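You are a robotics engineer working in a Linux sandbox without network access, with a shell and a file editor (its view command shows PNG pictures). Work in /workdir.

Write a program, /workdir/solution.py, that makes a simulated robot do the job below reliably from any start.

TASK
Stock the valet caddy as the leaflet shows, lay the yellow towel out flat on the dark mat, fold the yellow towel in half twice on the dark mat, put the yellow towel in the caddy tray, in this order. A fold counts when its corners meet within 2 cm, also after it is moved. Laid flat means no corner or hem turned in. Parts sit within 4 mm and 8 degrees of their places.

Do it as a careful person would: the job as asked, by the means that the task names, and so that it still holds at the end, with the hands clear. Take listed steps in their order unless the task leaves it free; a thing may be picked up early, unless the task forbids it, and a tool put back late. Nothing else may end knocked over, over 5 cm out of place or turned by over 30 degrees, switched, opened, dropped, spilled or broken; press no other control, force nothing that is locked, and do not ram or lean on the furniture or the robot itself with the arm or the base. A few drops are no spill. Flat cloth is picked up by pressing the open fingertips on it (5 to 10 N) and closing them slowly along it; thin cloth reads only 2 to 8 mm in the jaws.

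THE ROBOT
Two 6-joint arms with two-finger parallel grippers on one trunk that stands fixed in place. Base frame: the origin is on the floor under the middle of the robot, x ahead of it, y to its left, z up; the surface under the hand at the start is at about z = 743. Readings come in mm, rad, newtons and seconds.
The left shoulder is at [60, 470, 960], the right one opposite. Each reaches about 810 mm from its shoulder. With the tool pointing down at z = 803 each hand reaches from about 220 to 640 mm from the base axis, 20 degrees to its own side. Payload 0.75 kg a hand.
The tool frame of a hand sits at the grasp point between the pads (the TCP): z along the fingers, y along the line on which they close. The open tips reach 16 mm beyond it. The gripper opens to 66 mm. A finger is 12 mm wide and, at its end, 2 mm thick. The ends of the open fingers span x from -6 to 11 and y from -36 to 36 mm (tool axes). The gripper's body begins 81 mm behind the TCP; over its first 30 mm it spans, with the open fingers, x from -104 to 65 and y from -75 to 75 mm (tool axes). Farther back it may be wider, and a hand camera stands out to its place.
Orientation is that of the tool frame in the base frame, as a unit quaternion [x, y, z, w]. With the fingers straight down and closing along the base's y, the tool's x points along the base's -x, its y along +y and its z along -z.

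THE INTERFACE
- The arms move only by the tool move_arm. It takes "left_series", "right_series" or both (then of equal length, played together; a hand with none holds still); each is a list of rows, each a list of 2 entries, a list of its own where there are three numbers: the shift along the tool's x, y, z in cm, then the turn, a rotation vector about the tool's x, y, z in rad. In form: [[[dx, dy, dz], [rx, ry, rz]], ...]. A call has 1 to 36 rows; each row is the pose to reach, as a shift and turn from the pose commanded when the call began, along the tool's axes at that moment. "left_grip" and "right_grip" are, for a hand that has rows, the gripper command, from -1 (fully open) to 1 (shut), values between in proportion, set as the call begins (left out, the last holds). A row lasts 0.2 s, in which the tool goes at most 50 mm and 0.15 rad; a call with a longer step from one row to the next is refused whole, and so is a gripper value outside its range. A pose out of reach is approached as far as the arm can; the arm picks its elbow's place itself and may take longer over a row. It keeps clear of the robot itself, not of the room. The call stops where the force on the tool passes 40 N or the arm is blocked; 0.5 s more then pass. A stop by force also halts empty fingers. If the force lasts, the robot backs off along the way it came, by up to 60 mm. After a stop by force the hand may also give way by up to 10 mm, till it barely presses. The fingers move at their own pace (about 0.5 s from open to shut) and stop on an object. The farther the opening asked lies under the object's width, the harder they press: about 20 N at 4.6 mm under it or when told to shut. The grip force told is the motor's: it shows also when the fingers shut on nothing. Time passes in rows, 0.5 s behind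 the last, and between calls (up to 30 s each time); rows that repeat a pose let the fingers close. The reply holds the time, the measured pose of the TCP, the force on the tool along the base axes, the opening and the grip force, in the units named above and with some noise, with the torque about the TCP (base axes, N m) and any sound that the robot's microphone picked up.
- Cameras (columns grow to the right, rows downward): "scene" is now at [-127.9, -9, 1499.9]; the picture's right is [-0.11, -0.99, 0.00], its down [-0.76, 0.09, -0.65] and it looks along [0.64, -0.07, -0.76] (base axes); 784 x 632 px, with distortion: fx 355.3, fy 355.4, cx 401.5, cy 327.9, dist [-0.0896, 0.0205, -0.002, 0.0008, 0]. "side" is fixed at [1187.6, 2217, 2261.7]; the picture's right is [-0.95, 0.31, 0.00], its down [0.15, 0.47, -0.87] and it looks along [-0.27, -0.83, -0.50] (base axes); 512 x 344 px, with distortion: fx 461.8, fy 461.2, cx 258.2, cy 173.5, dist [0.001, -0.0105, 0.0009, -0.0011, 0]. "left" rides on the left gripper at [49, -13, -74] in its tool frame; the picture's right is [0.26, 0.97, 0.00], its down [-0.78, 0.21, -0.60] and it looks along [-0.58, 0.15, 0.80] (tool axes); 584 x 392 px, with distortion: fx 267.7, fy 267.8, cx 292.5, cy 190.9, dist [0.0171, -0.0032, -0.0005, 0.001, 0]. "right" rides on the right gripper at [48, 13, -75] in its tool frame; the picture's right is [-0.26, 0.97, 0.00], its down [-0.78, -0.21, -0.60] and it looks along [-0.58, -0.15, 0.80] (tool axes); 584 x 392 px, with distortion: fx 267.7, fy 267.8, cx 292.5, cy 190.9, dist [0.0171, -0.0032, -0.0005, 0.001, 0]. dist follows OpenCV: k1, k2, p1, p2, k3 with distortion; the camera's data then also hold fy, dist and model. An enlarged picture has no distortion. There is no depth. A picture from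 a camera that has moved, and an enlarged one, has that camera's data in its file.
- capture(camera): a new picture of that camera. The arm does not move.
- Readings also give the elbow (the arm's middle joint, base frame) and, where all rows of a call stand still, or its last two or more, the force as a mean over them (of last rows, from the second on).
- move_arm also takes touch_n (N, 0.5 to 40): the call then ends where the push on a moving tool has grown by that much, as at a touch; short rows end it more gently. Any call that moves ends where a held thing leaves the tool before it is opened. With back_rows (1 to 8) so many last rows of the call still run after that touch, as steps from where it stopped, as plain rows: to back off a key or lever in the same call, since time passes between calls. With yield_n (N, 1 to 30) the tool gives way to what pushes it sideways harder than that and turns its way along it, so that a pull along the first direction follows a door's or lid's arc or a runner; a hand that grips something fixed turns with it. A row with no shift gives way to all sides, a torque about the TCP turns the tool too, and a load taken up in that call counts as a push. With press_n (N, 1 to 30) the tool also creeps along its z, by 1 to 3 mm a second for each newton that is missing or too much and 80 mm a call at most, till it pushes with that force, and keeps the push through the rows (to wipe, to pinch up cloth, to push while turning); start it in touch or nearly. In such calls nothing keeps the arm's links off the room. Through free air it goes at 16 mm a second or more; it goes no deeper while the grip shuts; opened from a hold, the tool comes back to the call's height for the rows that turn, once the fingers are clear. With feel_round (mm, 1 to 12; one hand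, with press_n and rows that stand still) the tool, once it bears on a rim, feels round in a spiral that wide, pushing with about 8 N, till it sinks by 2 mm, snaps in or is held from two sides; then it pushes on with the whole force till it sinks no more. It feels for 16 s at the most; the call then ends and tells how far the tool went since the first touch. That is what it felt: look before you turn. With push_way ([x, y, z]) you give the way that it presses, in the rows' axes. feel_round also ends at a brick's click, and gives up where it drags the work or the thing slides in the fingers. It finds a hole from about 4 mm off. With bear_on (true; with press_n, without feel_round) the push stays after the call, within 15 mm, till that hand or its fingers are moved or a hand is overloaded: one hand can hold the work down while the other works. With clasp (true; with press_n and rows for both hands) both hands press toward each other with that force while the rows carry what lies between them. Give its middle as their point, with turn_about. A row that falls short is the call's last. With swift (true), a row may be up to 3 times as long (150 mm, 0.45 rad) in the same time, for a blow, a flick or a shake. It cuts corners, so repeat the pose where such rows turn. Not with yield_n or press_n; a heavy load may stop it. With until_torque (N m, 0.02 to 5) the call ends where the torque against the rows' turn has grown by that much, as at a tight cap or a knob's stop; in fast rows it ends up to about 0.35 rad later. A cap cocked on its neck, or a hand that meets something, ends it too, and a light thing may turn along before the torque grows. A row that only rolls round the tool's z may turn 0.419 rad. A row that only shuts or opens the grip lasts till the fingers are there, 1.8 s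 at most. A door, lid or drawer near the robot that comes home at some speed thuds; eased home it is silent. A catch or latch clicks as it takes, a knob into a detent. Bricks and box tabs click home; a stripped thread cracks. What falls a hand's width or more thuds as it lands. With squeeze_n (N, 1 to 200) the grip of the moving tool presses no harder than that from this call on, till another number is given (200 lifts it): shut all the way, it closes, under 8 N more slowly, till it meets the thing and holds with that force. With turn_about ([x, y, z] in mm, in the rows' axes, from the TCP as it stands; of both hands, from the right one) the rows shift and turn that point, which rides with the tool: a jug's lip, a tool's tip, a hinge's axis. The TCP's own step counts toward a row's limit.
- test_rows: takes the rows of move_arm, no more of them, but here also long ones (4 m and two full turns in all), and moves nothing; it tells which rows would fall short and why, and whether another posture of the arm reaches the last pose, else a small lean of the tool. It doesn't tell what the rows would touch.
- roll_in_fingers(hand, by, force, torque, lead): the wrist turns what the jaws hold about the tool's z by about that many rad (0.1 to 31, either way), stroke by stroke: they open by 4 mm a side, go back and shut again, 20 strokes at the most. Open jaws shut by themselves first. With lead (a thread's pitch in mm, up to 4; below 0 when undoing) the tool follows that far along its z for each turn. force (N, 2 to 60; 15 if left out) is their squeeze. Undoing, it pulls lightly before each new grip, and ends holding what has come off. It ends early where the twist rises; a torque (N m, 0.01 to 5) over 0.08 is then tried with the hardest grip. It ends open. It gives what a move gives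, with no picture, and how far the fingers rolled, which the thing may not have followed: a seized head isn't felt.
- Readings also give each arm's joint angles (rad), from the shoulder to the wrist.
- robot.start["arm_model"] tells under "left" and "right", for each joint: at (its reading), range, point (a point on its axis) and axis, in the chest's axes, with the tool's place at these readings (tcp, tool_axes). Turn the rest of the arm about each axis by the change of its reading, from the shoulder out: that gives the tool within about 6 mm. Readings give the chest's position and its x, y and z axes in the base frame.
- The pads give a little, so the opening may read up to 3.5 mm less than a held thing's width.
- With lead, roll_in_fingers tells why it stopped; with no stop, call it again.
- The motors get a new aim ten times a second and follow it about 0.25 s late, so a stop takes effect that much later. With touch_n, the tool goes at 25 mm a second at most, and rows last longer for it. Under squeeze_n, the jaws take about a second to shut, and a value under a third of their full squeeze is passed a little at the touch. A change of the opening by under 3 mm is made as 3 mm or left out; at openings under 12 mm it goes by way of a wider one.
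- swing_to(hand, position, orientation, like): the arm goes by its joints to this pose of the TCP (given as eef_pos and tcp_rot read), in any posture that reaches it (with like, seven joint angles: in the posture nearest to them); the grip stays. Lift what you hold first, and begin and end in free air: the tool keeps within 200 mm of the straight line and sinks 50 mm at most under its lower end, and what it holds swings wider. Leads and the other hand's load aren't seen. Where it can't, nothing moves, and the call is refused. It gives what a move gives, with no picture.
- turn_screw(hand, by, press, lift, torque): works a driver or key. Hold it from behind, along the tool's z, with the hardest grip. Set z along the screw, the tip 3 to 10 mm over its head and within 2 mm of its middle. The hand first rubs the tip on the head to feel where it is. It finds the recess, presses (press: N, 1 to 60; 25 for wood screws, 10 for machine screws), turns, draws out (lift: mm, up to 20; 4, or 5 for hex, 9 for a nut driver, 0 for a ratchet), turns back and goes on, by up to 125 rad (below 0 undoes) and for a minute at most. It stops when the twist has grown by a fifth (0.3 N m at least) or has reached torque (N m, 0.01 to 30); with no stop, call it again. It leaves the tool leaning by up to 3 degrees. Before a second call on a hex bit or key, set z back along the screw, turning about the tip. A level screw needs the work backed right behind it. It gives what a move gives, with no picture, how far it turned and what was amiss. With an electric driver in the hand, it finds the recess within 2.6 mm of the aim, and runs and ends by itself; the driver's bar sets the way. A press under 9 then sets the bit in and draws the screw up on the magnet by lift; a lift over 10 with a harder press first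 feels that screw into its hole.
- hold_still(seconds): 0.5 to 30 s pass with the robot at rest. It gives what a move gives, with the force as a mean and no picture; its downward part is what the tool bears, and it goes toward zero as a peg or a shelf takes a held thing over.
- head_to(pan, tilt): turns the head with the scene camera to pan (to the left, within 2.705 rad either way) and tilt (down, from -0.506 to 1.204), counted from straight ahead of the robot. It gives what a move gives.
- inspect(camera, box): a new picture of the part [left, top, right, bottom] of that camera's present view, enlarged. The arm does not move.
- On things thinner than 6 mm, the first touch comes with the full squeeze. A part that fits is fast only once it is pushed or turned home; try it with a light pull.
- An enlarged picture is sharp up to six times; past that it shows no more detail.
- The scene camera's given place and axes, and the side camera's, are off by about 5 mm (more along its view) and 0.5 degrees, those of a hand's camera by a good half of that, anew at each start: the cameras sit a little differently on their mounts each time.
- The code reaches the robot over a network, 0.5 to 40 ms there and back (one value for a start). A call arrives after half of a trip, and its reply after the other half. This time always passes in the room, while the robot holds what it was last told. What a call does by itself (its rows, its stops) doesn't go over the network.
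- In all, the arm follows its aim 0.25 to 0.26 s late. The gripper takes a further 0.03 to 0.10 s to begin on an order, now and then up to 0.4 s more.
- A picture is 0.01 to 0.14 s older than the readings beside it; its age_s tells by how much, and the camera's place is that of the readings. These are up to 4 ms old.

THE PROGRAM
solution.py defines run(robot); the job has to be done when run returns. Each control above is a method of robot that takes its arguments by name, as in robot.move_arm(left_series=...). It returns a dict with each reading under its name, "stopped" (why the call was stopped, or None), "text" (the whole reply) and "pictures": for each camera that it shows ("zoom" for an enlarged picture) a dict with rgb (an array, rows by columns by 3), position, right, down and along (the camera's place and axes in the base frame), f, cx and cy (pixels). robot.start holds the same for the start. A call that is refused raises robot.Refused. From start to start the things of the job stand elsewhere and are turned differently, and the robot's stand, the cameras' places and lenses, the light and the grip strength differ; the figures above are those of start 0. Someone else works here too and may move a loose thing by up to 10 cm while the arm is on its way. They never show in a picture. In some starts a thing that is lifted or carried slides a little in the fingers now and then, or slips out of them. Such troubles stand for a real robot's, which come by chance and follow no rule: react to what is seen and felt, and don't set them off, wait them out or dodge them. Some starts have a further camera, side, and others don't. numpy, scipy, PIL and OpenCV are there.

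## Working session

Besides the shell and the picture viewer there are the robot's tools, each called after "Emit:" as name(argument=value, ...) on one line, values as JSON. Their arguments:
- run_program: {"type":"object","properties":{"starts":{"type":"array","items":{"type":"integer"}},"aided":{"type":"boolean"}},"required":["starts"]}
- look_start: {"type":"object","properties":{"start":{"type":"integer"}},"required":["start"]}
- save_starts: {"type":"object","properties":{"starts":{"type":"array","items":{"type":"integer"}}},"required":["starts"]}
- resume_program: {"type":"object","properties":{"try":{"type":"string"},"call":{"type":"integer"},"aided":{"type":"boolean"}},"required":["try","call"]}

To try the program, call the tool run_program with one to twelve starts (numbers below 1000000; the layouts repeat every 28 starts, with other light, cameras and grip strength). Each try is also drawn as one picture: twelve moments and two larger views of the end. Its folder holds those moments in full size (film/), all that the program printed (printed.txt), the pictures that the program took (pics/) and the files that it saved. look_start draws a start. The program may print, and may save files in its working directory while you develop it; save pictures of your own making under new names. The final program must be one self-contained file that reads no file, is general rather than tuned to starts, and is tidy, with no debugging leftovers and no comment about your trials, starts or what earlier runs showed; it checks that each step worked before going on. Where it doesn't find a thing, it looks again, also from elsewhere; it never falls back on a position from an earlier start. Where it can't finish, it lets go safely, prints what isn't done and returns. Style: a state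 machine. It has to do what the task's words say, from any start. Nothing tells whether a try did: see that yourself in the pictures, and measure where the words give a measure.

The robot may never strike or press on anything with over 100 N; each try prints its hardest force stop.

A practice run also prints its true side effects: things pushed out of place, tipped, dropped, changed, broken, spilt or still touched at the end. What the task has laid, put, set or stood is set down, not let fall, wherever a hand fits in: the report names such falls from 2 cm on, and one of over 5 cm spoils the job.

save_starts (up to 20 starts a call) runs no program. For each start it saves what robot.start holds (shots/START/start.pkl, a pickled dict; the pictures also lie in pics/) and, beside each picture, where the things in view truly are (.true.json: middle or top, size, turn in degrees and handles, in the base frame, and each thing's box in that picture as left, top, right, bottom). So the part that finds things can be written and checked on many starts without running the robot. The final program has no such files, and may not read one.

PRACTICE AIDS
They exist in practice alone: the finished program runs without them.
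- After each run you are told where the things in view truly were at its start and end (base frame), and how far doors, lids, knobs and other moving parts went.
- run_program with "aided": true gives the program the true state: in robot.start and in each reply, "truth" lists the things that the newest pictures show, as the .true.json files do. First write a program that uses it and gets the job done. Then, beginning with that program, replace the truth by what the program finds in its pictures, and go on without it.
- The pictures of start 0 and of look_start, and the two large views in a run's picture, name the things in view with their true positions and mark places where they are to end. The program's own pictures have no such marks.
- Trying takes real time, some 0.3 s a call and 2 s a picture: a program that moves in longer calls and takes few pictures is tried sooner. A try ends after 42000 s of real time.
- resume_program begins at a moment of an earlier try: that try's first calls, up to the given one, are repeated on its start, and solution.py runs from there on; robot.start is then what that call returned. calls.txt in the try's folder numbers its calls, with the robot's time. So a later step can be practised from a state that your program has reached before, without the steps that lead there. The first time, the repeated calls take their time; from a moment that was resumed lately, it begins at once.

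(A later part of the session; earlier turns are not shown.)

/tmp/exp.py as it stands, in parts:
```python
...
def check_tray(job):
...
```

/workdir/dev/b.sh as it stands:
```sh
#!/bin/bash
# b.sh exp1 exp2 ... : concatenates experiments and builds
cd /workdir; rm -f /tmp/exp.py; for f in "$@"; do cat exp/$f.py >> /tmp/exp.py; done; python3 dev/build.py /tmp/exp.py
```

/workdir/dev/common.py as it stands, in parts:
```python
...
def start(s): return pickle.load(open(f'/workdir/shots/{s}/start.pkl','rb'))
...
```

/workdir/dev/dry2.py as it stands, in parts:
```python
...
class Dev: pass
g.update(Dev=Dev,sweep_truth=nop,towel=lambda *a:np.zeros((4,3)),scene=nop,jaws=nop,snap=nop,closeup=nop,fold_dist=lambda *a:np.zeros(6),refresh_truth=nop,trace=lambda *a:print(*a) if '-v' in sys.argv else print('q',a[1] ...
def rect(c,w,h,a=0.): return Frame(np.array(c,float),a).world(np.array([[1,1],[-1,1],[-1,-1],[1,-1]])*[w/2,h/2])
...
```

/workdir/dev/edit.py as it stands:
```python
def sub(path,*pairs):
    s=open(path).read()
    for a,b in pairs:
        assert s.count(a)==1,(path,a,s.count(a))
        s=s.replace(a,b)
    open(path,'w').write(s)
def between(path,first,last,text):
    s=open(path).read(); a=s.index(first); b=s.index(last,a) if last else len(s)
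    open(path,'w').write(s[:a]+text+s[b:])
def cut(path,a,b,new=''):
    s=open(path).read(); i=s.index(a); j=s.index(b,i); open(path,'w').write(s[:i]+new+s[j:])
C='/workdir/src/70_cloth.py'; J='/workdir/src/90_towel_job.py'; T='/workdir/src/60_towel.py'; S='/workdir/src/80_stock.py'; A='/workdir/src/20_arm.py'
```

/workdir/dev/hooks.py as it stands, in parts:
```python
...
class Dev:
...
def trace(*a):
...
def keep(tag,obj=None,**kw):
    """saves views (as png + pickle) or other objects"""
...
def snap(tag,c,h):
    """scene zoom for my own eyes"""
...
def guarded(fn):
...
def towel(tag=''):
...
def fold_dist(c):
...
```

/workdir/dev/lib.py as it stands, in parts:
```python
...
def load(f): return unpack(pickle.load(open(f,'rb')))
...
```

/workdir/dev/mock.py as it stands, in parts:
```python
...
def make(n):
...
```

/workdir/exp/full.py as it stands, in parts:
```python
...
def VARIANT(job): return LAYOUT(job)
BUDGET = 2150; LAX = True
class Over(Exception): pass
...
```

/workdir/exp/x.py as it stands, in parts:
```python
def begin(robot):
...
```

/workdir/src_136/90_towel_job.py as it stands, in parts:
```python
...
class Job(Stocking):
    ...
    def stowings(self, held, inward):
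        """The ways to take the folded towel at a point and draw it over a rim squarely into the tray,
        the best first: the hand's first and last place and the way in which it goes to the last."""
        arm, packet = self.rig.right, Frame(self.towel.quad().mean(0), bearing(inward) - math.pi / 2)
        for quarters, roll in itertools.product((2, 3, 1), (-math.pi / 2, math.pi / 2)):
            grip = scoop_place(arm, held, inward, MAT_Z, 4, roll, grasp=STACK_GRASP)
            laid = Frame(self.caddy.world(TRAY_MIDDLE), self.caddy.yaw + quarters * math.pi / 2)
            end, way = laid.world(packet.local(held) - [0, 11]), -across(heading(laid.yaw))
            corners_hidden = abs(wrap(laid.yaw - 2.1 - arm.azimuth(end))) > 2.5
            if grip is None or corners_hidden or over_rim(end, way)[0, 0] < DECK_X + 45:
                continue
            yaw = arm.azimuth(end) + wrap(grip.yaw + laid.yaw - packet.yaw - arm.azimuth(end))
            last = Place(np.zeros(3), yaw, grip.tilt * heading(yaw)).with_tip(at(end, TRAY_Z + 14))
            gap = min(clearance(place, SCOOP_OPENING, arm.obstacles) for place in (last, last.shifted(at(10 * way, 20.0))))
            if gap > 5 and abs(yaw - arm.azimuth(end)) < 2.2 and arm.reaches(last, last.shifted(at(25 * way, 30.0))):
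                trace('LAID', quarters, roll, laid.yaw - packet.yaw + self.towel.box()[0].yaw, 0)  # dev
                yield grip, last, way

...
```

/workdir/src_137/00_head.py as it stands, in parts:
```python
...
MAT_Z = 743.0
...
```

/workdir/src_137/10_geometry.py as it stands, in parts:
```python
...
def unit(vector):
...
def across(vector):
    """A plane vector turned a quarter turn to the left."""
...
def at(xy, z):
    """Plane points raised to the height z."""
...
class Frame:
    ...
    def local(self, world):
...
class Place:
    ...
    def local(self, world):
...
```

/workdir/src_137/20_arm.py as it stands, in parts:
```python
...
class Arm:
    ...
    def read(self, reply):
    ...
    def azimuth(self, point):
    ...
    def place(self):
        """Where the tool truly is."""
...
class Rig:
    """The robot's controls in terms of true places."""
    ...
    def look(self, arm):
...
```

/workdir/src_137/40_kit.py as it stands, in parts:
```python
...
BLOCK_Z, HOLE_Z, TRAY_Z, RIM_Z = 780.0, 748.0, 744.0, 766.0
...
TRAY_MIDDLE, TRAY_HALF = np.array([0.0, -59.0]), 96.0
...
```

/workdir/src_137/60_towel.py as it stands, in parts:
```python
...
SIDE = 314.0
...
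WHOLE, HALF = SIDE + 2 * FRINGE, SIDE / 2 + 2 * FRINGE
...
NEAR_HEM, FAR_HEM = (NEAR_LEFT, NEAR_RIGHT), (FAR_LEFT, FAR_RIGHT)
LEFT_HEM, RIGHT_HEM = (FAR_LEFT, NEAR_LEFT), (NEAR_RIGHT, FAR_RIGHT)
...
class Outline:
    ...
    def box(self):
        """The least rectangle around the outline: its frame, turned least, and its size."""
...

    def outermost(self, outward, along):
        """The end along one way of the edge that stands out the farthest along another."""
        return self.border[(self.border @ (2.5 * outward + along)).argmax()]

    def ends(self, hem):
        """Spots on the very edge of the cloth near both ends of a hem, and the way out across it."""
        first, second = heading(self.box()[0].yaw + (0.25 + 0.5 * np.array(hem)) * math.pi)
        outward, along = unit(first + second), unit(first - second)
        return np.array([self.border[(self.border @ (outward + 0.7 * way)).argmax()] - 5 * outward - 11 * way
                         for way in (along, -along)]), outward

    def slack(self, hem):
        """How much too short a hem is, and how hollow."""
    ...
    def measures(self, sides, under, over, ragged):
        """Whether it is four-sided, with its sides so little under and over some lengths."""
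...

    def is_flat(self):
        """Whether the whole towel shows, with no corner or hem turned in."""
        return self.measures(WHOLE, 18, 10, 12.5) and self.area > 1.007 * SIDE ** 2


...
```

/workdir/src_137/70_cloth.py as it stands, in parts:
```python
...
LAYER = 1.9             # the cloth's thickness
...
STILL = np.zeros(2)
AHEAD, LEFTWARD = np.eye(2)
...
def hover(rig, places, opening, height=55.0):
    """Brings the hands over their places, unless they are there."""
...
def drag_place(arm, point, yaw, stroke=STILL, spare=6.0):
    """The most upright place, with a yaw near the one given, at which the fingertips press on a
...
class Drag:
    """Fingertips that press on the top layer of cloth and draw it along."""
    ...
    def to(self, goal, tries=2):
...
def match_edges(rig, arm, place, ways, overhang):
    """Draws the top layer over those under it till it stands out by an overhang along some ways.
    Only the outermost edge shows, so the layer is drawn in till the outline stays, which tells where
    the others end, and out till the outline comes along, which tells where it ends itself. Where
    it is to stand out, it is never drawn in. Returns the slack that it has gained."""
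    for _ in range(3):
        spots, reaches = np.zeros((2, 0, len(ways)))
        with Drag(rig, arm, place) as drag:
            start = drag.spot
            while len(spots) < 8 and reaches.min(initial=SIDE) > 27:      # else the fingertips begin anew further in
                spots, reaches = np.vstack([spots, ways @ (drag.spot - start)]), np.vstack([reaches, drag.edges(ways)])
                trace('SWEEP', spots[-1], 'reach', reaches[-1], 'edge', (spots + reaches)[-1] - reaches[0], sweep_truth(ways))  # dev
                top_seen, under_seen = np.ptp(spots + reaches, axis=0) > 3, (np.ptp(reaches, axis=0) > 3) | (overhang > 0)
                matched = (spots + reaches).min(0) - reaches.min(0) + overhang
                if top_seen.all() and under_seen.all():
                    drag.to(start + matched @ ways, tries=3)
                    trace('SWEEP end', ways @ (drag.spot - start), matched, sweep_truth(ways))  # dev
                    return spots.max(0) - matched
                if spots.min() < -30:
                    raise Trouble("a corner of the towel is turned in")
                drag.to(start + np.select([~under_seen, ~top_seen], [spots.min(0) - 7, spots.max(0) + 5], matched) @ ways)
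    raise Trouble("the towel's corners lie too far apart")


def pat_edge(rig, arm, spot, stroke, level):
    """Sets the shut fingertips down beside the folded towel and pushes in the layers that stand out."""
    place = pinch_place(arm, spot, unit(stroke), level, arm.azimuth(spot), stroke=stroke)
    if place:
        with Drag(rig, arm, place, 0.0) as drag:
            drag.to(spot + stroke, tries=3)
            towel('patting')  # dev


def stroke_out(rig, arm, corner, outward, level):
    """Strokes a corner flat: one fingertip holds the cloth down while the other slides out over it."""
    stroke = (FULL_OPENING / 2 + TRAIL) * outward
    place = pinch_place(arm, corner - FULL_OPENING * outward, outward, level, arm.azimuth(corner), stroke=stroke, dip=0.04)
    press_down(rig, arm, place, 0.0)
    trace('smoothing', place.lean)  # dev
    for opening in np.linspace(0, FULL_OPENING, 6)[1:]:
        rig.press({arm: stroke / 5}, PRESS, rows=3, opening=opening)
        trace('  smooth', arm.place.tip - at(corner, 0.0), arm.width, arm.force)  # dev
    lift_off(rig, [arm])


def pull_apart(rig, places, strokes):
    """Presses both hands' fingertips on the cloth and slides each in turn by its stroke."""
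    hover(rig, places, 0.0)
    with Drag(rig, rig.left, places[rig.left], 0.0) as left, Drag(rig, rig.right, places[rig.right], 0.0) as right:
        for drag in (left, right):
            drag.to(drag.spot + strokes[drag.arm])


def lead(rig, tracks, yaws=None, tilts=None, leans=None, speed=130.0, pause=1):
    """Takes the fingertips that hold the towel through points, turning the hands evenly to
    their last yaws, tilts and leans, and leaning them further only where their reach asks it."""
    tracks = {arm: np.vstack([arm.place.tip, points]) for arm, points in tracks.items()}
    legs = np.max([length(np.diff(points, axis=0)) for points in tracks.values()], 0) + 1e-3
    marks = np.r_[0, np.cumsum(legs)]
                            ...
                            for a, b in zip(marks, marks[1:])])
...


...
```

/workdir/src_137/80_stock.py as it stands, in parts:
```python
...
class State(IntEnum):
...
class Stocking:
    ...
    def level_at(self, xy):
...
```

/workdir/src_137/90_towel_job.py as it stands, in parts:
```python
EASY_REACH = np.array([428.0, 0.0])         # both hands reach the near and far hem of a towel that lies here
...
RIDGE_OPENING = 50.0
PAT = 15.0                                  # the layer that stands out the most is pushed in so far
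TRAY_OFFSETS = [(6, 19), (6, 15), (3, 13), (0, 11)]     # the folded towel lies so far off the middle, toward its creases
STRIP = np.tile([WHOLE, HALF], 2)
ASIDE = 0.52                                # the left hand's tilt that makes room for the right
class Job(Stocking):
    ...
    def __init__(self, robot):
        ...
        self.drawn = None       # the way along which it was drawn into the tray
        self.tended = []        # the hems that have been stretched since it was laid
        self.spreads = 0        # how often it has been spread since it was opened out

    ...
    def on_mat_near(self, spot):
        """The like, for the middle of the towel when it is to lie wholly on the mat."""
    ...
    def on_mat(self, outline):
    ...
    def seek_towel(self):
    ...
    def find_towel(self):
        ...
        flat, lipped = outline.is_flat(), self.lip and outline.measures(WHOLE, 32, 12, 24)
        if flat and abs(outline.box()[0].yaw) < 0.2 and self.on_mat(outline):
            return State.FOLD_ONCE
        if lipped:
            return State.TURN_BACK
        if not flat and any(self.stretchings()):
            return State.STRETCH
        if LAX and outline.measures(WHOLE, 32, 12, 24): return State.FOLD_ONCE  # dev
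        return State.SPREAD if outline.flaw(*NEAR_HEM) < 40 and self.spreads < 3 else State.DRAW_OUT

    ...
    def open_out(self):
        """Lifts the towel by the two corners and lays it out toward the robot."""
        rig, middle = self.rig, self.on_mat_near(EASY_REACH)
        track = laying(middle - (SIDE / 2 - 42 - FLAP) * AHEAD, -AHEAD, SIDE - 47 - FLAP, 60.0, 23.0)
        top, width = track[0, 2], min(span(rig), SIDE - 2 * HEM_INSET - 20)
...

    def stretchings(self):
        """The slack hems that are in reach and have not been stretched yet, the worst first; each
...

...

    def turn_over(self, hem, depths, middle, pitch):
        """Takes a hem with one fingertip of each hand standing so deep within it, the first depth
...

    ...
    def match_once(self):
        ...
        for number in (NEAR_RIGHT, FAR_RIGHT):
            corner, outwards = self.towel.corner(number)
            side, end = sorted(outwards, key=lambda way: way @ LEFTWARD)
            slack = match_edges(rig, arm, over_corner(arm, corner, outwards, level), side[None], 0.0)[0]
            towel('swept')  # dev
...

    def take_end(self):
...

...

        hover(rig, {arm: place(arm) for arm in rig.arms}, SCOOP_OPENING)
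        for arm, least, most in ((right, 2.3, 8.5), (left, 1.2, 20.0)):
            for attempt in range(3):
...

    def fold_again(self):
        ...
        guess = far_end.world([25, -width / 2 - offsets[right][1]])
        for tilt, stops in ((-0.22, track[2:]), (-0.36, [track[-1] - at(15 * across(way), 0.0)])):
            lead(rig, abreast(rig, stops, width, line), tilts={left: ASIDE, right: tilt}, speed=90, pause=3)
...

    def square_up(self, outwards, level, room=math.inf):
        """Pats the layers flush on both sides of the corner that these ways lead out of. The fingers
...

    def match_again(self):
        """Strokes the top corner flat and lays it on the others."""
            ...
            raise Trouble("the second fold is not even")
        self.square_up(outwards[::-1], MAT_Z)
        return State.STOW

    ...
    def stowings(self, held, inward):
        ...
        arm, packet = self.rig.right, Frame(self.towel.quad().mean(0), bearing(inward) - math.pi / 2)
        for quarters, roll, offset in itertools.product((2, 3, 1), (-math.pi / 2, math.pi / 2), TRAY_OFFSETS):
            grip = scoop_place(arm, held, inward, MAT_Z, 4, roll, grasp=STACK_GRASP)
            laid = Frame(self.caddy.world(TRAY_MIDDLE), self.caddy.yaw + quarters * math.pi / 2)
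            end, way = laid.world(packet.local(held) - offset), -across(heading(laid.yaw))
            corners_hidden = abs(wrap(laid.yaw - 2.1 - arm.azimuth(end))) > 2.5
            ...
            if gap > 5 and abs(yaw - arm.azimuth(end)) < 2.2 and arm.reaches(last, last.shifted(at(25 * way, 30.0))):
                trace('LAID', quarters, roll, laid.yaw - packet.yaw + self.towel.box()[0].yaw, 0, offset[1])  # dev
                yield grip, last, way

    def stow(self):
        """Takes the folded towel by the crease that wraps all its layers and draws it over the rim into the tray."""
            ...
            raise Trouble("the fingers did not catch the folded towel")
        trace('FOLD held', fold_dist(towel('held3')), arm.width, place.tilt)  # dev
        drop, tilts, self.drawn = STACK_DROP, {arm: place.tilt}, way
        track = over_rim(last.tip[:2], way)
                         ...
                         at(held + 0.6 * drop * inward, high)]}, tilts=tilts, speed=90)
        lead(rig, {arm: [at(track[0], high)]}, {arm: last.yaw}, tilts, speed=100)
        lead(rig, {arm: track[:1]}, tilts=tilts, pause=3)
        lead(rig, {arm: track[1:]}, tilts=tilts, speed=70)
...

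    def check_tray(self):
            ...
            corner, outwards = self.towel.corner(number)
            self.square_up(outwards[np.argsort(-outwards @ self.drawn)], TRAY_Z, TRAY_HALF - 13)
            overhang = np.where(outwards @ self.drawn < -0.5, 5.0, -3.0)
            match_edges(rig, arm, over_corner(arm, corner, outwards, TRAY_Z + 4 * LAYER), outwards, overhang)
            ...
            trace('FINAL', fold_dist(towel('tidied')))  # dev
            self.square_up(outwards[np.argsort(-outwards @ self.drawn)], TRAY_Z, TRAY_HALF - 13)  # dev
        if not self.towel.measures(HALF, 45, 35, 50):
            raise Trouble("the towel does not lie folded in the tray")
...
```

```bash
cd /workdir; cat > dev/t7.py <<'EOF'
"""t7.py RUN.. : tray sweeps: u,v,z of layers 2..4 from layer 1"""
import sys,glob,re,pickle,math,numpy as np
for n in sys.argv[1:]:
  for r in sorted(glob.glob(f'/workdir/runs/{n}*')):
    on=False
    for l in open(r+'/log.txt'):
        g=lambda:np.array(eval(re.search(r'\[\[.*?\]\]',l)[0]))
        if 'TOWEL before' in l:
            B=g(); d=B[:,:2]-B[:,:2].mean(0); I=[int((d@w).argmax()) for w in ([1,-1],[-1,-1],[-1,1],[1,1])]
        if '] LAID' in l: q=int(l.split('LAID')[1].split()[0])
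        if '] == ' in l: on='CHECK_TRAY' in l or 'TIDY' in l
        if not on: continue
        m=re.search(r'TOWEL (\w+)',l)
        if m and m[1]!='patting':
            y=pickle.load(open(r+'/job.pkl','rb'))['caddy'][1]+q*math.pi/2; R=np.array([[math.cos(y),math.sin(y)],[-math.sin(y),math.cos(y)]]); C=g()[I]; P=(C[:,:2]-C[0,:2])@R.T; D=C[:,None]-C[None]
            print(r[-12:] if m[1]=='tray' else ' '*12,m[1].ljust(24),' '.join(('%d,%d,%d'%(*p.round(),c[2]-745)).ljust(11) for p,c in zip(P[1:],C[1:])),'%d/%d'%(np.linalg.norm(D[...,:2],axis=-1).max().round(),np.linalg.norm(D,axis=-1).max().round()))
            if m[1]=='tidied': on=False
        if 'SWEEP' in l:
            L=np.array([[int(x) for x in t] for t in re.findall(r'L\d\((-?\d+),(-?\d+),z(-?\d+)',l)])
            if len(L)==4: print(' '*12,('end ' if 'end' in l else '    ')+' '.join('%d,%d'%tuple(np.round(eval(x))[::-1]) for x in re.findall(r'(\[-?[\d.]+,-?[\d.]+\])',l)[0:3:2]).ljust(20),' '.join(('%d,%d,%d'%(*(p-L[0])[1::-1],p[2]-2)).ljust(11) for p in L[1:]),'L1',L[0][1::-1])
EOF
python3 dev/t7.py 129 135 136 137_start42 137_start43[69]
```

```text
129_start337 tray                     0,-1,2      7,-4,11     11,-19,14   22/26
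                 0,0 0,0              0,-2,3      6,-6,15     11,-20,15   L1 [37 42]
                 -7,-6 -6,-1          -1,-3,3     -1,-11,17   3,-25,17    L1 [44 48]
                 -17,6 -9,7           -10,9,1     -11,3,16    -7,-11,15   L1 [54 36]
             end -12,-4               -5,0,3      -7,-5,15    -3,-20,16   L1 [49 46]
             tidied                   -3,0,2      -3,-3,12    0,-18,16    18/24
129_start342 tray                     14,-4,0     7,6,1       12,-14,8    20/21
                 0,0 0,0              15,-3,0     8,7,6       12,-14,6    L1 [25 31]
                 -9,-10 -1,-7         12,-3,0     -4,0,6      1,-20,6     L1 [34 40]
                 7,-18 5,-7           18,-7,0     4,-5,9      17,-31,9    L1 [18 49]
             end -4,-13               12,-4,0     -4,-1,11    6,-25,8     L1 [29 43]
             tidied                   13,-4,0     -1,3,5      9,-23,8     28/28
129_start345 tray                     7,-20,3     12,-31,5    7,-30,14    33/33
                 0,0 0,0              4,-22,1     7,-33,3     -2,-30,12   L1 [28 32]
                 -10,-11 -4,0         0,-24,2     -2,-39,7    -13,-39,14  L1 [37 42]
                 -10,4 -5,-1          -1,-22,5    -2,-38,5    -17,-28,13  L1 [38 28]
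                 -10,7 -5,0           0,-22,3     -1,-37,3    -17,-24,14  L1 [38 24]
                 -10,11 -5,0          0,-22,3     -1,-37,4    -17,-21,14  L1 [38 21]
                 -11,14 -6,0          -1,-22,2    -2,-36,4    -19,-16,14  L1 [39 18]
                 -10,17 -6,0          -1,-21,2    -1,-35,3    -18,-13,14  L1 [38 14]
                 -11,21 -7,1          0,-21,2     -1,-34,3    -20,-10,14  L1 [39 11]
                 -12,25 -8,1          0,-20,3     -1,-32,5    -21,-6,14   L1 [39  7]
129_start352 tray                     6,0,1       13,-4,11    13,-14,18   19/26
                 0,0 0,0              6,1,1       12,-3,15    12,-17,22   L1 [17 41]
                 -7,-9 -3,-1          6,1,1       8,-5,13     5,-23,19    L1 [24 50]
                 -6,6 -4,6            7,6,1       7,-1,15     5,-13,22    L1 [24 35]
             end -8,-7                5,6,2       5,-1,14     4,-22,20    L1 [25 48]
             tidied                   7,5,1       8,0,11      8,-15,18    20/27
129_start355 tray                     2,0,1       -3,2,3      -1,-11,18   13/21
                 0,0 0,0              2,0,1       -3,3,3      -1,-10,15   L1 [33 49]
                 -6,-7 0,-1           1,0,1       -11,1,6     -7,-17,15   L1 [39 56]
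                 3,5 1,3              2,1,1       -5,7,1      -1,-8,18    L1 [30 44]
                 5,-2 1,1             3,-1,1      -2,4,3      0,-13,19    L1 [27 51]
                 9,-3 4,0             4,-2,0      -1,3,3      2,-14,19    L1 [25 52]
             end 0,-2                 5,-2,0      -2,3,5      -3,-15,18   L1 [33 51]
             tidied                   6,-2,0      -2,2,4      2,-13,19    15/23
129_start358 tray                     -19,7,18    -4,-31,4    -5,-28,15   41/43
                 0,0 0,0              -18,4,18    -6,-29,5    -8,-25,12   L1 [47 25]
                 -5,-8 -1,-1          -19,-4,8    -11,-36,5   -12,-33,10  L1 [52 33]
                 4,8 0,-5             -16,1,2     -10,-34,4   -5,-20,14   L1 [43 17]
                 7,4 1,-5             -15,2,1     -7,-38,4    -2,-23,14   L1 [40 21]
                 12,4 5,-5            -14,2,1     -4,-38,4    3,-25,15    L1 [34 21]
             end 4,4                  -14,2,1     -6,-36,4    -4,-22,12   L1 [43 21]
             tidied                   -13,-2,2    -1,-37,3    1,-25,13    38/38
129_start361 tray                     5,-4,0      15,-3,12    14,-14,15   20/25
                 0,0 0,0              6,-4,1      15,-3,10    10,-18,15   L1 [24 45]
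                 -13,-8 -9,0          2,-7,1      7,-10,10    -1,-25,15   L1 [36 52]
                 -17,5 -12,3          -3,3,0      3,2,9       -7,-13,15   L1 [41 40]
             end -20,-4               -4,2,1      -1,-4,10    -10,-19,15  L1 [43 48]
             tidied                   -5,2,1      0,-1,11     -7,-13,18   15/23
135_start375 tray                     28,1,0      30,-1,5     23,-7,7     30/30
                 0,0 0,0              26,0,0      29,-5,14    21,-10,13   L1 [ 6 40]
                 -8,6 -6,4            21,2,2      21,0,16     11,-4,15    L1 [13 34]
                 -15,8 -8,6           20,1,5      13,3,16     4,0,13      L1 [20 32]
             end -10,7                21,2,5      15,3,17     6,-2,14     L1 [15 33]
             tidied                   23,3,0      21,4,10     11,1,11     23/24
136_start397 tray                     12,-5,0     14,-12,0    25,-21,16   33/37
                 0,0 0,0              12,-4,2     14,-12,1    24,-20,15   L1 [10 38]
                 -12,4 -4,0           10,-3,1     13,-12,1    11,-16,16   L1 [22 34]
                 -9,8 -3,0            12,-1,4     15,-9,0     14,-11,12   L1 [18 30]
                 -9,12 -3,0           12,-1,3     16,-10,0    14,-8,12    L1 [18 27]
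                 -10,16 -4,3          9,2,0       13,-9,0     12,-2,11    L1 [20 23]
             end -8,17                10,3,0      13,-9,0     14,-2,11    L1 [18 22]
             tidied                   11,2,0      13,-8,0     19,-9,18    21/28
137_start421 tray                     4,-1,2      3,0,3       4,-7,9      9/12
             patted                   7,-2,1      6,0,3       7,-7,10     10/14
             patted                   4,0,1       2,2,2       2,-3,9      6/10
                 0,0 0,0              5,2,2       2,4,3       1,-3,12     L1 [45 38]
                 -9,6 0,3             5,1,2       -3,8,4      -7,3,13     L1 [54 32]
                 5,12 3,7             9,3,1       8,11,3      8,8,10      L1 [40 26]
             end -1,9                 10,2,1      8,11,2      0,6,12      L1 [46 29]
             tidied                   9,3,1       9,11,3      4,6,7       14/14
137_start424 tray                     8,-5,1      12,-15,5    4,-27,14    28/31
             patted                   11,-4,1     15,-14,2    9,-26,11    27/29
             patted                   12,-9,0     15,-15,2    10,-27,11   29/31
                 0,0 0,0              13,-7,1     16,-14,7    9,-31,15    L1 [18 40]
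                 -11,5 -6,-1          8,-4,3      7,-9,7      -1,-24,14   L1 [29 34]
                 -11,10 -8,-1         8,-1,3      7,-5,10     -1,-20,14   L1 [29 30]
                 -13,16 -9,4          9,2,2       5,1,7       -3,-14,13   L1 [31 24]
             end -13,15               8,2,2       4,0,7       -3,-15,14   L1 [31 25]
             tidied                   8,2,2       6,1,4       3,-13,9     15/17
137_start426 tray                     -1,1,1      -1,-11,8    5,-27,6     29/30
             patted                   -2,2,1      -1,-10,5    9,-26,12    29/31
             patted                   -5,5,0      -1,-2,10    6,-16,17    23/29
                 0,0 0,0              0,6,1       1,-4,3      4,-19,7     L1 [32 32]
                 -8,4 0,1             -1,6,0      -5,-1,3     -8,-13,13   L1 [41 28]
                 6,8 4,1              6,7,1       5,2,3       10,-10,7    L1 [26 24]
                 -4,12 3,2            5,7,1       -3,5,3      -2,-6,8     L1 [37 20]
                 -2,14 3,2            5,7,1       -1,7,3      0,-4,7      L1 [35 18]
                 0,0 0,0              5,6,0       0,6,3       -1,1,10     L1 [34 35]
                 -9,4 0,1             4,8,0       -4,9,2      -10,5,11    L1 [43 30]
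                 5,7 3,1              8,8,0       7,7,5       4,6,12      L1 [30 27]
                 -4,12 -4,5           3,10,0      1,11,5      -3,10,13    L1 [37 23]
             end -7,13                -1,11,0     -2,12,6     -6,11,13    L1 [40 22]
             tidied                   -3,14,0     -3,14,2     -4,11,6     14/15
137_start436 tray                     6,-5,1      5,-1,10     8,-6,13     10/17
             patted                   1,-4,1      8,-2,7      10,-6,11    12/16
             patted                   5,0,2       8,4,8       10,1,12     10/16
                 0,0 0,0              6,2,2       7,5,10      8,0,14      L1 [22 33]
                 -7,5 -6,3            3,4,4       2,8,13      2,4,16      L1 [29 28]
                 -14,9 -9,8           -1,10,3     -5,13,13    -5,8,17     L1 [35 23]
             end -12,6                -2,9,3      -5,10,14    -4,6,17     L1 [34 27]
             tidied                   -1,9,0      -2,11,10    0,7,13      11/15
137_start439 tray                     -17,4,6     -1,4,6      3,-14,17    27/29
             patted                   -6,6,10     9,5,4       13,-7,11    24/24
             patted                   -5,5,6      11,3,2      14,-10,15   25/26
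                 0,0 0,0              -19,5,5     -2,4,8      0,-14,19    L1 [29 44]
                 -7,5 -3,4            -24,9,6     -8,9,9      -8,-8,19    L1 [36 39]
                 5,6 4,6              -24,9,6     -5,10,9     3,-9,19     L1 [25 37]
             end -4,7                 -24,9,6     -6,8,7      -6,-7,19    L1 [34 37]
             tidied                   -24,8,3     -6,8,2      -2,-5,14    26/28
```

```bash
cd /workdir; cat dev/mock.py | head -70; cat > /tmp/t.py <<'EOF'
import sys,os; sys.path.insert(0,'/workdir/dev'); os.chdir('/workdir/dev')
from mock import *
import time
job=make(11); L,R=job.rig.arms
for x,y,s in ((305,160,-38),(305,160,-15),(300,195,-28),(285,140,-20),(295,100,-25),(290,215,-20)):
    p=np.array([x,y,745.]); out=[]
    for d in (0,.6,-.6,1.2,-1.2,1.8,-1.8,2.4):
        t=time.time(); pl=drag_place(R,p,R.azimuth(p)+d,np.array([s,3.])); out.append((d,None if pl is None else np.round(pl.lean,1).tolist()))
    print(x,y,s,out,round(time.time()-t,2))
for x,y,s in ((295,-160,-38),(295,-180,-25),(295,-215,-25),(300,-260,-20)):
    p=np.array([x,y,745.]); out=[]
    for d in (0,.6,-.6,1.2,-1.2,1.8,-1.8,-2.4):
        pl=drag_place(L,p,L.azimuth(p)+d,np.array([s,-3.])); out.append((d,None if pl is None else np.round(pl.lean,1).tolist()))
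    print(x,y,s,out)
EOF
python3 /tmp/t.py
```

```text
"""kinematic dry run: reach, clearances and exceptions only"""
from lib import *
import lib
S0=start(0)
class MockRig(Rig):
    def __init__(s):
        super().__init__(FakeRobot(S0)); s.polys=[]; s.maxlean=0; s.taut=1e9; s.standing=[]; s.worst={}; s.state=''
        for a in s.arms: a.width=66.
        s.pic={a:S0['pictures'][a.name] for a in s.arms}; s.eyes={a:a.eye(View(s.pic[a])) for a in s.arms}
    def note(s,kind,v,info):
        k=(kind,s.state)
        if v<s.worst.get(k,(1e9,))[0]: s.worst[k]=(round(float(v)),info)
    def move(s,paths,speed=200.,opening=None,pause=0,**o):
        paths={a:p if isinstance(p,list) else [p] for a,p in paths.items()}
        ways=s._steps(paths,speed); now={a:a.place for a in s.arms}; s._keep_apart(ways)
        for ps in zip(*ways.values()):
            P={**now,**dict(zip(ways,ps))}; s.note('hands',hands_apart(*P.values()),[(np.round(p.tip).tolist(),round(float(p.yaw),2),np.round(p.lean,2).tolist()) for p in P.values()])
        for a,steps in ways.items():
            if opening is not None: a.width=max(opening,2.5)
            pl=[a.solve(q,slack=0.1) for q in steps]
            if any(j is None for j in pl): raise Trouble(f'way out of {a.name} reach {[(np.round(q.tip),q.yaw,q.lean) for q,j in zip(steps,pl) if j is None][0]}')
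            for q in steps:
                info=(a.name,np.round(q.tip).tolist(),round(float(q.yaw),2),np.round(q.lean,2).tolist())
                if q.point[2]<900:
                    P=q.world(np.vstack([hand_points(a.width),BODY_POINTS]))
                    s.note('floor',q.world(np.vstack([BODY_POINTS,*[o[4:] for o in a.finger_outlines()]]))[:,2].min()-MAT_Z,info)
                    s.note('deck',np.maximum(P[:,0]-DECK_X,P[:,2]-DECK_Z).min(),info)
                    if q.point[1]<-50: s.note('parts',min(np.maximum(length(P[:,:2]-f[:2])-r,P[:,2]-f[2]-h).min() for sh,f in s.standing for r,h in ((sh.radius,sh.height-sh.cap),(sh.top_radius,sh.height))),info)
            a.joints=pl[-1]; a.told_point,a.told_axes,_=a.forward(a.joints)
            s.maxlean=max(s.maxlean,*[length(q.lean) for q in steps])
        pull=max(0,span(s)-s.taut)*0.6; w=unit(s.right.place.tip-s.left.place.tip); s.left.force=pull*w; s.right.force=-pull*w
    def stay(s,arms,rows=1,opening=None,**o):
        for a in arms:
            if opening is not None: a.width=max(opening,2.5)
    def press(s,shifts,force,rows,opening=None,**o):
        s.move({a:a.place.shifted(at(v,0.)) for a,v in shifts.items()},opening=opening)
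        for a in shifts: a.force=np.array([0,0,9.])
    def wait(s,t): pass
    def enlarge(s,a,v,*p): return v
    def allows(s,a,p): return True
    def look(s,a):
        v=View(s.pic[a]); v.origin,v.axes=a.camera(a.joints,s.eyes[a],a.offsets,a.mount); v.rgb=np.full_like(v.rgb,70)
        for P in s.polys:
            P=np.array(P,float); Q=np.vstack([np.linspace(p,q,20) for p,q in zip(P,np.roll(P,-1,0))])
            cv2.fillPoly(v.rgb,[(v.project(at(Q,CLOTH_Z)).clip(-3000,3000)*8).astype(np.int32)],(220,190,40),cv2.LINE_AA,3)
        return v.behind([a.place.world(o) for o in a.finger_outlines()])
LAYOUTS=pickle.load(open('/workdir/dev/layouts.pkl','rb'))
def make(n):
    mat,c,yaw=LAYOUTS[n]
    job=Job(FakeRobot(S0)); job.rig=MockRig(); job.mat=Frame(np.array(mat,float),0.); job.caddy=Frame(np.array(c),yaw)
    job.layout=dict(zip(PARTS,np.vstack(list(HOLES.values())))); job.seated=list(PARTS); job.rig.standing=job.standing(); job.visits=Counter()
    return job
305 160 -38 [(0, None), (0.6, None), (-0.6, None), (1.2, None), (-1.2, None), (1.8, None), (-1.8, None), (2.4, None)] 0.16
305 160 -15 [(0, None), (0.6, None), (-0.6, [0.2, 0.6]), (1.2, None), (-1.2, [0.2, 0.6]), (1.8, None), (-1.8, [0.2, 0.6]), (2.4, None)] 0.16
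300 195 -28 [(0, None), (0.6, None), (-0.6, None), (1.2, None), (-1.2, None), (1.8, None), (-1.8, None), (2.4, None)] 0.09
285 140 -20 [(0, [-0.1, 0.6]), (0.6, [-0.1, 0.6]), (-0.6, [-0.0, 0.5]), (1.2, [-0.0, 0.5]), (-1.2, [-0.0, 0.5]), (1.8, None), (-1.8, [-0.0, 0.5]), (2.4, None)] 0.29
295 100 -25 [(0, [-0.1, 0.4]), (0.6, [-0.1, 0.4]), (-0.6, [-0.0, 0.3]), (1.2, [-0.0, 0.3]), (-1.2, [-0.0, 0.3]), (1.8, [-0.1, 0.4]), (-1.8, [-0.0, 0.3]), (2.4, [-0.3, 0.6])] 0.39
290 215 -20 [(0, None), (0.6, None), (-0.6, None), (1.2, None), (-1.2, None), (1.8, None), (-1.8, None), (2.4, None)] 0.07
295 -160 -38 [(0, None), (0.6, None), (-0.6, None), (1.2, None), (-1.2, None), (1.8, None), (-1.8, None), (-2.4, None)]
295 -180 -25 [(0, None), (0.6, None), (-0.6, None), (1.2, None), (-1.2, None), (1.8, None), (-1.8, None), (-2.4, None)]
295 -215 -25 [(0, None), (0.6, None), (-0.6, None), (1.2, None), (-1.2, None), (1.8, None), (-1.8, None), (-2.4, None)]
300 -260 -20 [(0, None), (0.6, None), (-0.6, None), (1.2, None), (-1.2, None), (1.8, None), (-1.8, None), (-2.4, None)]
```

```bash
cd /workdir; cat > /tmp/e1.py <<'EOF'
import sys; sys.path.insert(0,'dev')
from edit import *
import re
s=open(J).read()
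a=s.index("    def stretchings(self):"); b=s.index("    def turn_over(")
s=s[:a]+'''    def pulls(self, hem):
        """The ways to take the slack out of a hem, the best first: for each hand a spot and a stroke.
        One hand hardly reaches the hem on the other's side, so it may only hold the cloth down."""
        (ends, outward), (short, hollow) = self.towel.ends(hem), self.towel.slack(hem)
        ways = unit(ends - ends[::-1])
        runs = (0.5 - 0.4 * ways @ AHEAD) * short + 0.7 * hollow + 3       # pleats lie near, where the towel was held
        yield "both ends", zip(self.rig.arms, ends, runs[:, None] * ways + 3 * outward)
        if hem in (LEFT_HEM, RIGHT_HEM):
            order = 1 if hem == LEFT_HEM else -1
            arms, (far, near), way = self.rig.arms[::order], ends[::order], order * ways[0]
            if hollow > 8:
                yield "far end", zip(arms, (far, near + 20 * way), ((runs.sum() - 3) * way + 3 * outward, STILL))
            for aside in (50, 0, -50) * bool(short > 8):
                pin = self.towel.middle + 70 * way + aside * outward
                yield "near end", zip(arms, (near, pin), (-(short + 4) * way + 3 * outward, STILL))

    def stretchings(self):
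        """The pulls at slack hems that are in reach and have not been tried yet, the worst hem first."""
        slacks = {hem: self.towel.slack(hem) for hem in (LEFT_HEM, NEAR_HEM, RIGHT_HEM, FAR_HEM)}
        trace('slacks', *slacks.items())  # dev
        for hem in sorted((hem for hem in slacks if slacks[hem].sum() > 10), key=lambda hem: -slacks[hem] @ [1, 2]):
            for kind, pull in self.pulls(hem):
                if (hem, kind) not in self.tended:
                    drags = {arm: (pull_place(arm, at(spot, self.level_at(spot) + LAYER), stroke), stroke)
                             for arm, spot, stroke in pull}
                    if all(place for place, _ in drags.values()):
                        yield (hem, kind), drags

    def stretch(self):
        """Draws the ends of a hem apart, which opens pleats and pulls out what is tucked in between them."""
        pull, drags = next(self.stretchings())
        trace('HEM', *pull, *[stroke for _, stroke in drags.values()])  # dev
        self.tended.append(pull)
        pull_apart(self.rig, drags)
        return State.FIND_TOWEL

'''+s[b:]
a=s.index("    def square_up(self"); b=s.index("    def match_again(")
s=s[:a]+s[b:]
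open(J,'w').write(s)
sub(J,
("""        if not flat and any(self.stretchings()):
            return State.STRETCH
        if LAX and outline.measures(WHOLE, 32, 12, 24): return State.FOLD_ONCE  # dev
""","""        if not flat and len(self.tended) < MOST_PULLS and any(self.stretchings()):
            return State.STRETCH
        if placed and outline.is_flat(ease=5.0):
            return State.FOLD_ONCE
"""),
("""        if flat and abs(outline.box()[0].yaw) < 0.2 and self.on_mat(outline):
""","""        placed = abs(outline.box()[0].yaw) < 0.2 and self.on_mat(outline)
        if placed and flat:
"""),
("PAT = 15.0                                  # the layer that stands out the most is pushed in so far\n","MOST_PULLS = 5                              # at the hems, each time that the towel has been laid\n"),
("self.tended = []        # the hems that have been stretched since it was laid","self.tended = []        # the pulls at its hems since it was laid"),
("        self.square_up(outwards[::-1], MAT_Z)\n",""),
("""            self.square_up(outwards[np.argsort(-outwards @ self.drawn)], TRAY_Z, TRAY_HALF - 13)
""",""),
("""            self.square_up(outwards[np.argsort(-outwards @ self.drawn)], TRAY_Z, TRAY_HALF - 13)  # dev
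""",""),
("""            corner, outwards = self.towel.corner(number)
            overhang = np.where(outwards @ self.drawn < -0.5, 5.0, -3.0)
""","""            outwards = self.towel.corner(number)[1]
            corner = self.towel.outermost(outwards.sum(0))
            overhang = np.where(outwards @ self.drawn < -0.5, 4.0, -3.0)
"""),
("track[-1] - at(15 * across(way), 0.0)","track[-1] + at(20 * across(way), 0.0)"),
("((right, 2.3, 8.5), (left, 1.2, 20.0))","((right, 1.2, 7.0), (left, 1.2, 20.0))"),
("rig, middle = self.rig, self.on_mat_near(EASY_REACH)\n","rig, middle = self.rig, self.on_mat_near(EASY_REACH - 25 * LEFTWARD)\n"),
("TRAY_OFFSETS = [(6, 19), (6, 15), (3, 13), (0, 11)]     # the folded towel lies so far off the middle, toward its creases\n",
 "TRAY_OFFSET = np.array([0.0, 11.0])         # the folded towel is drawn so far beyond the tray's middle\n"),
("for quarters, roll, offset in itertools.product((2, 3, 1), (-math.pi / 2, math.pi / 2), TRAY_OFFSETS):","for quarters, roll in itertools.product((2, 3, 1), (-math.pi / 2, math.pi / 2)):"),
("packet.local(held) - offset)","packet.local(held) - TRAY_OFFSET)"),
(", 0, offset[1])  # dev",", 0, 0)  # dev"),
("""        trace('FOLD held', fold_dist(towel('held3')), arm.width, place.tilt)  # dev
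""","""        trace('FOLD held', fold_dist(towel('held3')), arm.width, place.tilt); hanging(rig, arm, 0)  # dev
"""),
("""        lead(rig, {arm: [at(track[0], high)]}, {arm: last.yaw}, tilts, speed=100)
""","""        hanging(rig, arm, 60)  # dev
        lead(rig, {arm: [at(track[0], high)]}, {arm: last.yaw}, tilts, speed=100)
        hanging(rig, arm, 60)  # dev
"""),
)
s=open(C).read()
a=s.index("def pat_edge("); b=s.index("def stroke_out(")
s=s[:a]+s[b:]
a=s.index("def pull_apart("); b=s.index("def lead(")
s=s[:a]+'''def pull_place(arm, point, stroke):
    return drag_place(arm, point, arm.azimuth(point), stroke) or drag_place(arm, point, arm.azimuth(point) / 2, stroke)


def pull_apart(rig, drags):
    """Presses both hands' fingertips on the cloth at their places and slides each in turn by its stroke."""
    hover(rig, {arm: place for arm, (place, _) in drags.items()}, 0.0)
    with Drag(rig, rig.left, drags[rig.left][0], 0.0) as left, Drag(rig, rig.right, drags[rig.right][0], 0.0) as right:
        for drag in (left, right):
            stroke = drags[drag.arm][1]
            if stroke.any():
                drag.to(drag.spot + stroke)


'''+s[b:]
open(C,'w').write(s)
sub(C,
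("""    it is to stand out, it is never drawn in. Returns the slack that it has gained.\"\"\"""","""    it is to stand out, it is never drawn in, nor the other way round. Returns the slack that it has gained.\"\"\""""),
("""                top_seen, under_seen = np.ptp(spots + reaches, axis=0) > 3, (np.ptp(reaches, axis=0) > 3) | (overhang > 0)
""","""                top_seen = (np.ptp(spots + reaches, axis=0) > 3) | (overhang < 0)
                under_seen = (np.ptp(reaches, axis=0) > 3) | (overhang > 0)
"""))
sub(T,
("""    def outermost(self, outward, along):
        \"\"\"The end along one way of the edge that stands out the farthest along another.\"\"\"
        return self.border[(self.border @ (2.5 * outward + along)).argmax()]
""","""    def outermost(self, way):
        return self.border[(self.border @ way).argmax()]
"""),
("""np.array([self.border[(self.border @ (outward + 0.7 * way)).argmax()] - 5 * outward - 11 * way
                         for way in (along, -along)]), outward""","""np.array([self.outermost(outward + 0.7 * way) - 5 * outward - 11 * way for way in (along, -along)]), outward"""),
("""    def is_flat(self):
        \"\"\"Whether the whole towel shows, with no corner or hem turned in.\"\"\"
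        return self.measures(WHOLE, 18, 10, 12.5) and self.area > 1.007 * SIDE ** 2
""","""    def is_flat(self, ease=0.0):
        \"\"\"Whether the whole towel shows, with no corner or hem turned in; ripples may take up an ease.\"\"\"
        return self.measures(WHOLE, 18 + ease, 10, 12.5 + ease / 2) and self.area > SIDE * (SIDE + 2 - ease)
"""))
EOF
python3 /tmp/e1.py; cat >> dev/hooks.py <<'EOF'
def hanging(rig,arm,dz):
    snap('hang',arm.place.tip-[0,0,dz],(90,90,70)); keep('hang',rig.look(arm))
EOF
sed -i "s/g.update(Dev=Dev,/g.update(hanging=nop,Dev=Dev,/; s/print('H%d%d'%a\[1\],end=' ')/print('H%d%d'%a[1]+a[2][0],end=' ')/" dev/dry2.py
sed -i 's/^BUDGET = 2150; LAX = True/BUDGET = 4500/' exp/full.py; dev/b.sh full; cd dev;  (timeout 280 python3 dry2.py 25 5 > /tmp/a.txt 2>&1 &  timeout 280 python3 dry2.py 3 8 > /tmp/b.txt 2>&1; wait); cat /tmp/a.txt /tmp/b.txt
```

```text
H01n H03b H23b H12b H23n 25 [435.0, 40.0] TURN_BACK Trouble('the towel is out of reach') [('turn_back', 271), ('turn_over', 237), ('hover', 59)]
     ('parts', 'STRETCH') (11, ('right', [574.0, -131.0, 751.0], 0.6, [0.5, -0.1]))
H01b H12b H01n B B shy (0.6, 0.0) sq 2 2 0 5 [485.0, -160.0] ok 22 [ 451. -119.] {'O': 1.02, 'A': 0.55}
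H23b H23n H01b H03b H12b B B shy (0.6, 0.0) sq 3 2 0 3 [385.0, -10.0] ok 26 [419.   0.] {'O': 0.92, 'A': 0.55}
     ('deck', 'FIND_TOWEL') (4, ('right', [181.0, -195.0, 834.0], 0.97, [-0.2, -0.0]))
H01b H12b H03b H01n H23n B B shy (0.6, 0.0) sq 2 2 0 8 [435.0, -60.0] ok 26 [428. -19.] {'O': 0.92, 'A': 0.55}
```

```bash
cd /workdir; cat dev/b.sh dev/build.py; ls dev; cut -c1-200 exp/res.py | head -20; cat exp/y2.py | cut -c1-220 | head -40
```

```text
#!/bin/bash
# b.sh exp1 exp2 ... : concatenates experiments and builds
cd /workdir; rm -f /tmp/exp.py; for f in "$@"; do cat exp/$f.py >> /tmp/exp.py; done; python3 dev/build.py /tmp/exp.py
"""build.py [exp.py|final]  -> /workdir/solution.py"""
import sys,glob,re
mode=sys.argv[1]
src=''.join(open(f).read() for f in sorted(glob.glob('/workdir/src/*.py')))
if mode=='final':
    src='\n'.join(l for l in src.split('\n') if not l.rstrip().endswith('# dev')).rstrip()+'\n'
else:
    src+='\n'+open('/workdir/dev/hooks.py').read()+'\n'+open(mode).read()
compile(src,'solution.py','exec')
open('/workdir/solution.py','w').write(src)
__pycache__
align.py
b.sh
build.py
common.py
delta_job.py.txt
design.py
dr.py
dry.py
dry2.py
dry3.py
e.py
edit.py
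explib.py
f1.py
fe.py
fing.py
fitcal.py
fl.py
fric.py
g1.py
g2.py
hg.py
hg2.py
hooks.py
l.sh
lag.py
lag2.py
layouts.pkl
lib.py
mkres.py
mock.py
plot.py
r.sh
rim.py
show.py
simm.py
sl.py
sq.py
stiff.py
t.py
t1.py
t2.py
t3.py
t4.py
t5.py
t6.py
t7.py
t_black.py
t_black2.py
t_cal.py
t_hover.py
t_kit.py
t_seat.py
tl.py
tm.py
uv.py
v1.py
v2.py
v3.py
v4.py
v5.py
v6.py
vclose.py
vd.py
vheap.py
vheld.py
vhover.py
vj.py
vk.py
vmix.py
vo.py
vout.py
vp.py
vq.py
vs.py
wd.py
x.sh

import base64 as _b
_RES=_pickle.loads(_b.b64decode(b'gASVPAsAAAAAAABdlH2UKIwDa2V5lIwWbnVtcHkuX2NvcmUubXVsdGlhcnJheZSMDF9yZWNvbnN0cnVjdJSTlIwFbnVtcHmUjAduZGFycmF5lJOUSwCFlEMBYpSHlFKUKEsBSwaFlGgGjAVkdHlwZZSTlIwCZjiUiYiHlF
def resumed(robot,cls):
    s=robot.start; d=min(_RES,key=lambda d:length(d['key']-np.r_[s['left_eef_pos'],s['right_eef_pos']]))
    robot.start={**s,**d['start'],'pictures':{n:robot.capture(camera=n)['pictures'][n] for n in ('left','right')}}
    job=cls(robot); Dev.first=d['call']; job.resume_name=d['name']; trace('RESUMED',d['name'])
    for a,c in zip(job.rig.arms,d['arms']): a.offsets,a.mount,a.gains=c['offsets'],c['mount'],c['gains']
    job.mat=Frame(*d['mat']); job.caddy=Frame(*d['caddy']); save_job(job)
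    return job
END_INSET,END_PITCH,END_TILT,ASIDE=52.,0.6,0.,0.62
Job.shot=lambda j: snap('p',at(j.left_at,760.),(110,110,20))
_ll=let_lie
def let_lie(rig,*a,**k):
    keep('p',rig.look(rig.right)); _ll(rig,*a,**k)
def main(robot):
    job,rig,L,R=begin(robot); Dev.before=np.array([[589.0,127.0,747.0],[577.0,-190.0,746.0],[274.0,-181.0,744.0],[273.0,135.0,744.0]]); trace('TOWEL before',Dev.before); job.layered=True
    job.seek_towel(); towel('turned')
    job.fold_again(); job.shot(); c=towel('rough')
    snap('p',c.mean(0),(40,40,10))
run=guarded(main)
```

```bash
cd /workdir; cat dev/mkres.py | cut -c1-250; cat dev/x.sh; grep "TOWEL before" runs/137_start433/log.txt
```

```text
"""mkres.py run:call ... -> exp/res.py, the calibration that resumed experiments need"""
from lib import *
import base64
out=[]
for a in sys.argv[1:]:
    run,call=a.split(':'); r='/workdir/runs/'+run; d=pickle.load(open(r+'/job.pkl','rb'))
    off=d.get('first',0)
    rep=[c[3] for c in calls(r) if c[0]+off<=int(call) and 'left_eef_pos' in c[3]][-1]
    st={k:d['start'][k] for k in ('arm_model','chest position')}
    out.append(dict(key=np.r_[rep['left_eef_pos'],rep['right_eef_pos']],start=st,arms=d['arms'],mat=d['mat'],caddy=d['caddy'],call=int(call),name=a))
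open('/workdir/exp/res.py','w').write('''
import base64 as _b
_RES=_pickle.loads(_b.b64decode(%r))
def resumed(robot,cls):
    s=robot.start; d=min(_RES,key=lambda d:length(d['key']-np.r_[s['left_eef_pos'],s['right_eef_pos']]))
    robot.start={**s,**d['start'],'pictures':{n:robot.capture(camera=n)['pictures'][n] for n in ('left','right')}}
    job=cls(robot); Dev.first=d['call']; job.resume_name=d['name']; trace('RESUMED',d['name'])
    for a,c in zip(job.rig.arms,d['arms']): a.offsets,a.mount,a.gains=c['offsets'],c['mount'],c['gains']
    job.mat=Frame(*d['mat']); job.caddy=Frame(*d['caddy']); save_job(job)
    return job
'''%base64.b64encode(pickle.dumps(out)))
#!/bin/bash
# x.sh RUN CALL exp : builds a resumed experiment
cd /workdir/dev; python3 mkres.py $1:$2; cd ..; dev/b.sh res x $3; date
[493 792s 1189r] TOWEL before [[592.0,122.0,751.0],[581.0,-185.0,748.0],[265.0,-171.0,746.0],[277.0,147.0,744.0]] open 0.99 top 751.00 {}
```

```bash
cd /workdir; cat > exp/z1.py <<'EOF'

_main = main
def main(robot):
    if robot.start['time'] < 5: return _main(robot)
    job,rig,L,R=begin(robot); Dev.before=np.array([[592.0,122.0,751.0],[581.0,-185.0,748.0],[265.0,-171.0,746.0],[277.0,147.0,744.0]]); trace('TOWEL before',Dev.before); job.layered=True
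    job.seek_towel(); towel('fold2')
    _p=Rig.press
    def press(rig,*a,**k):
        r=_p(rig,*a,**k); keep('hang',rig.look(R)); trace('press',R.place.tip,R.width,R.force); return r
    Rig.press=press
    job.stow(); Rig.press=_p
    job.check_tray()
run=guarded(main)
EOF
cd dev; python3 mkres.py 137_start433:679; cd ..; dev/b.sh res x full z1; rm -rf src_138; cp -r src src_138
```

```text
(no output)
```

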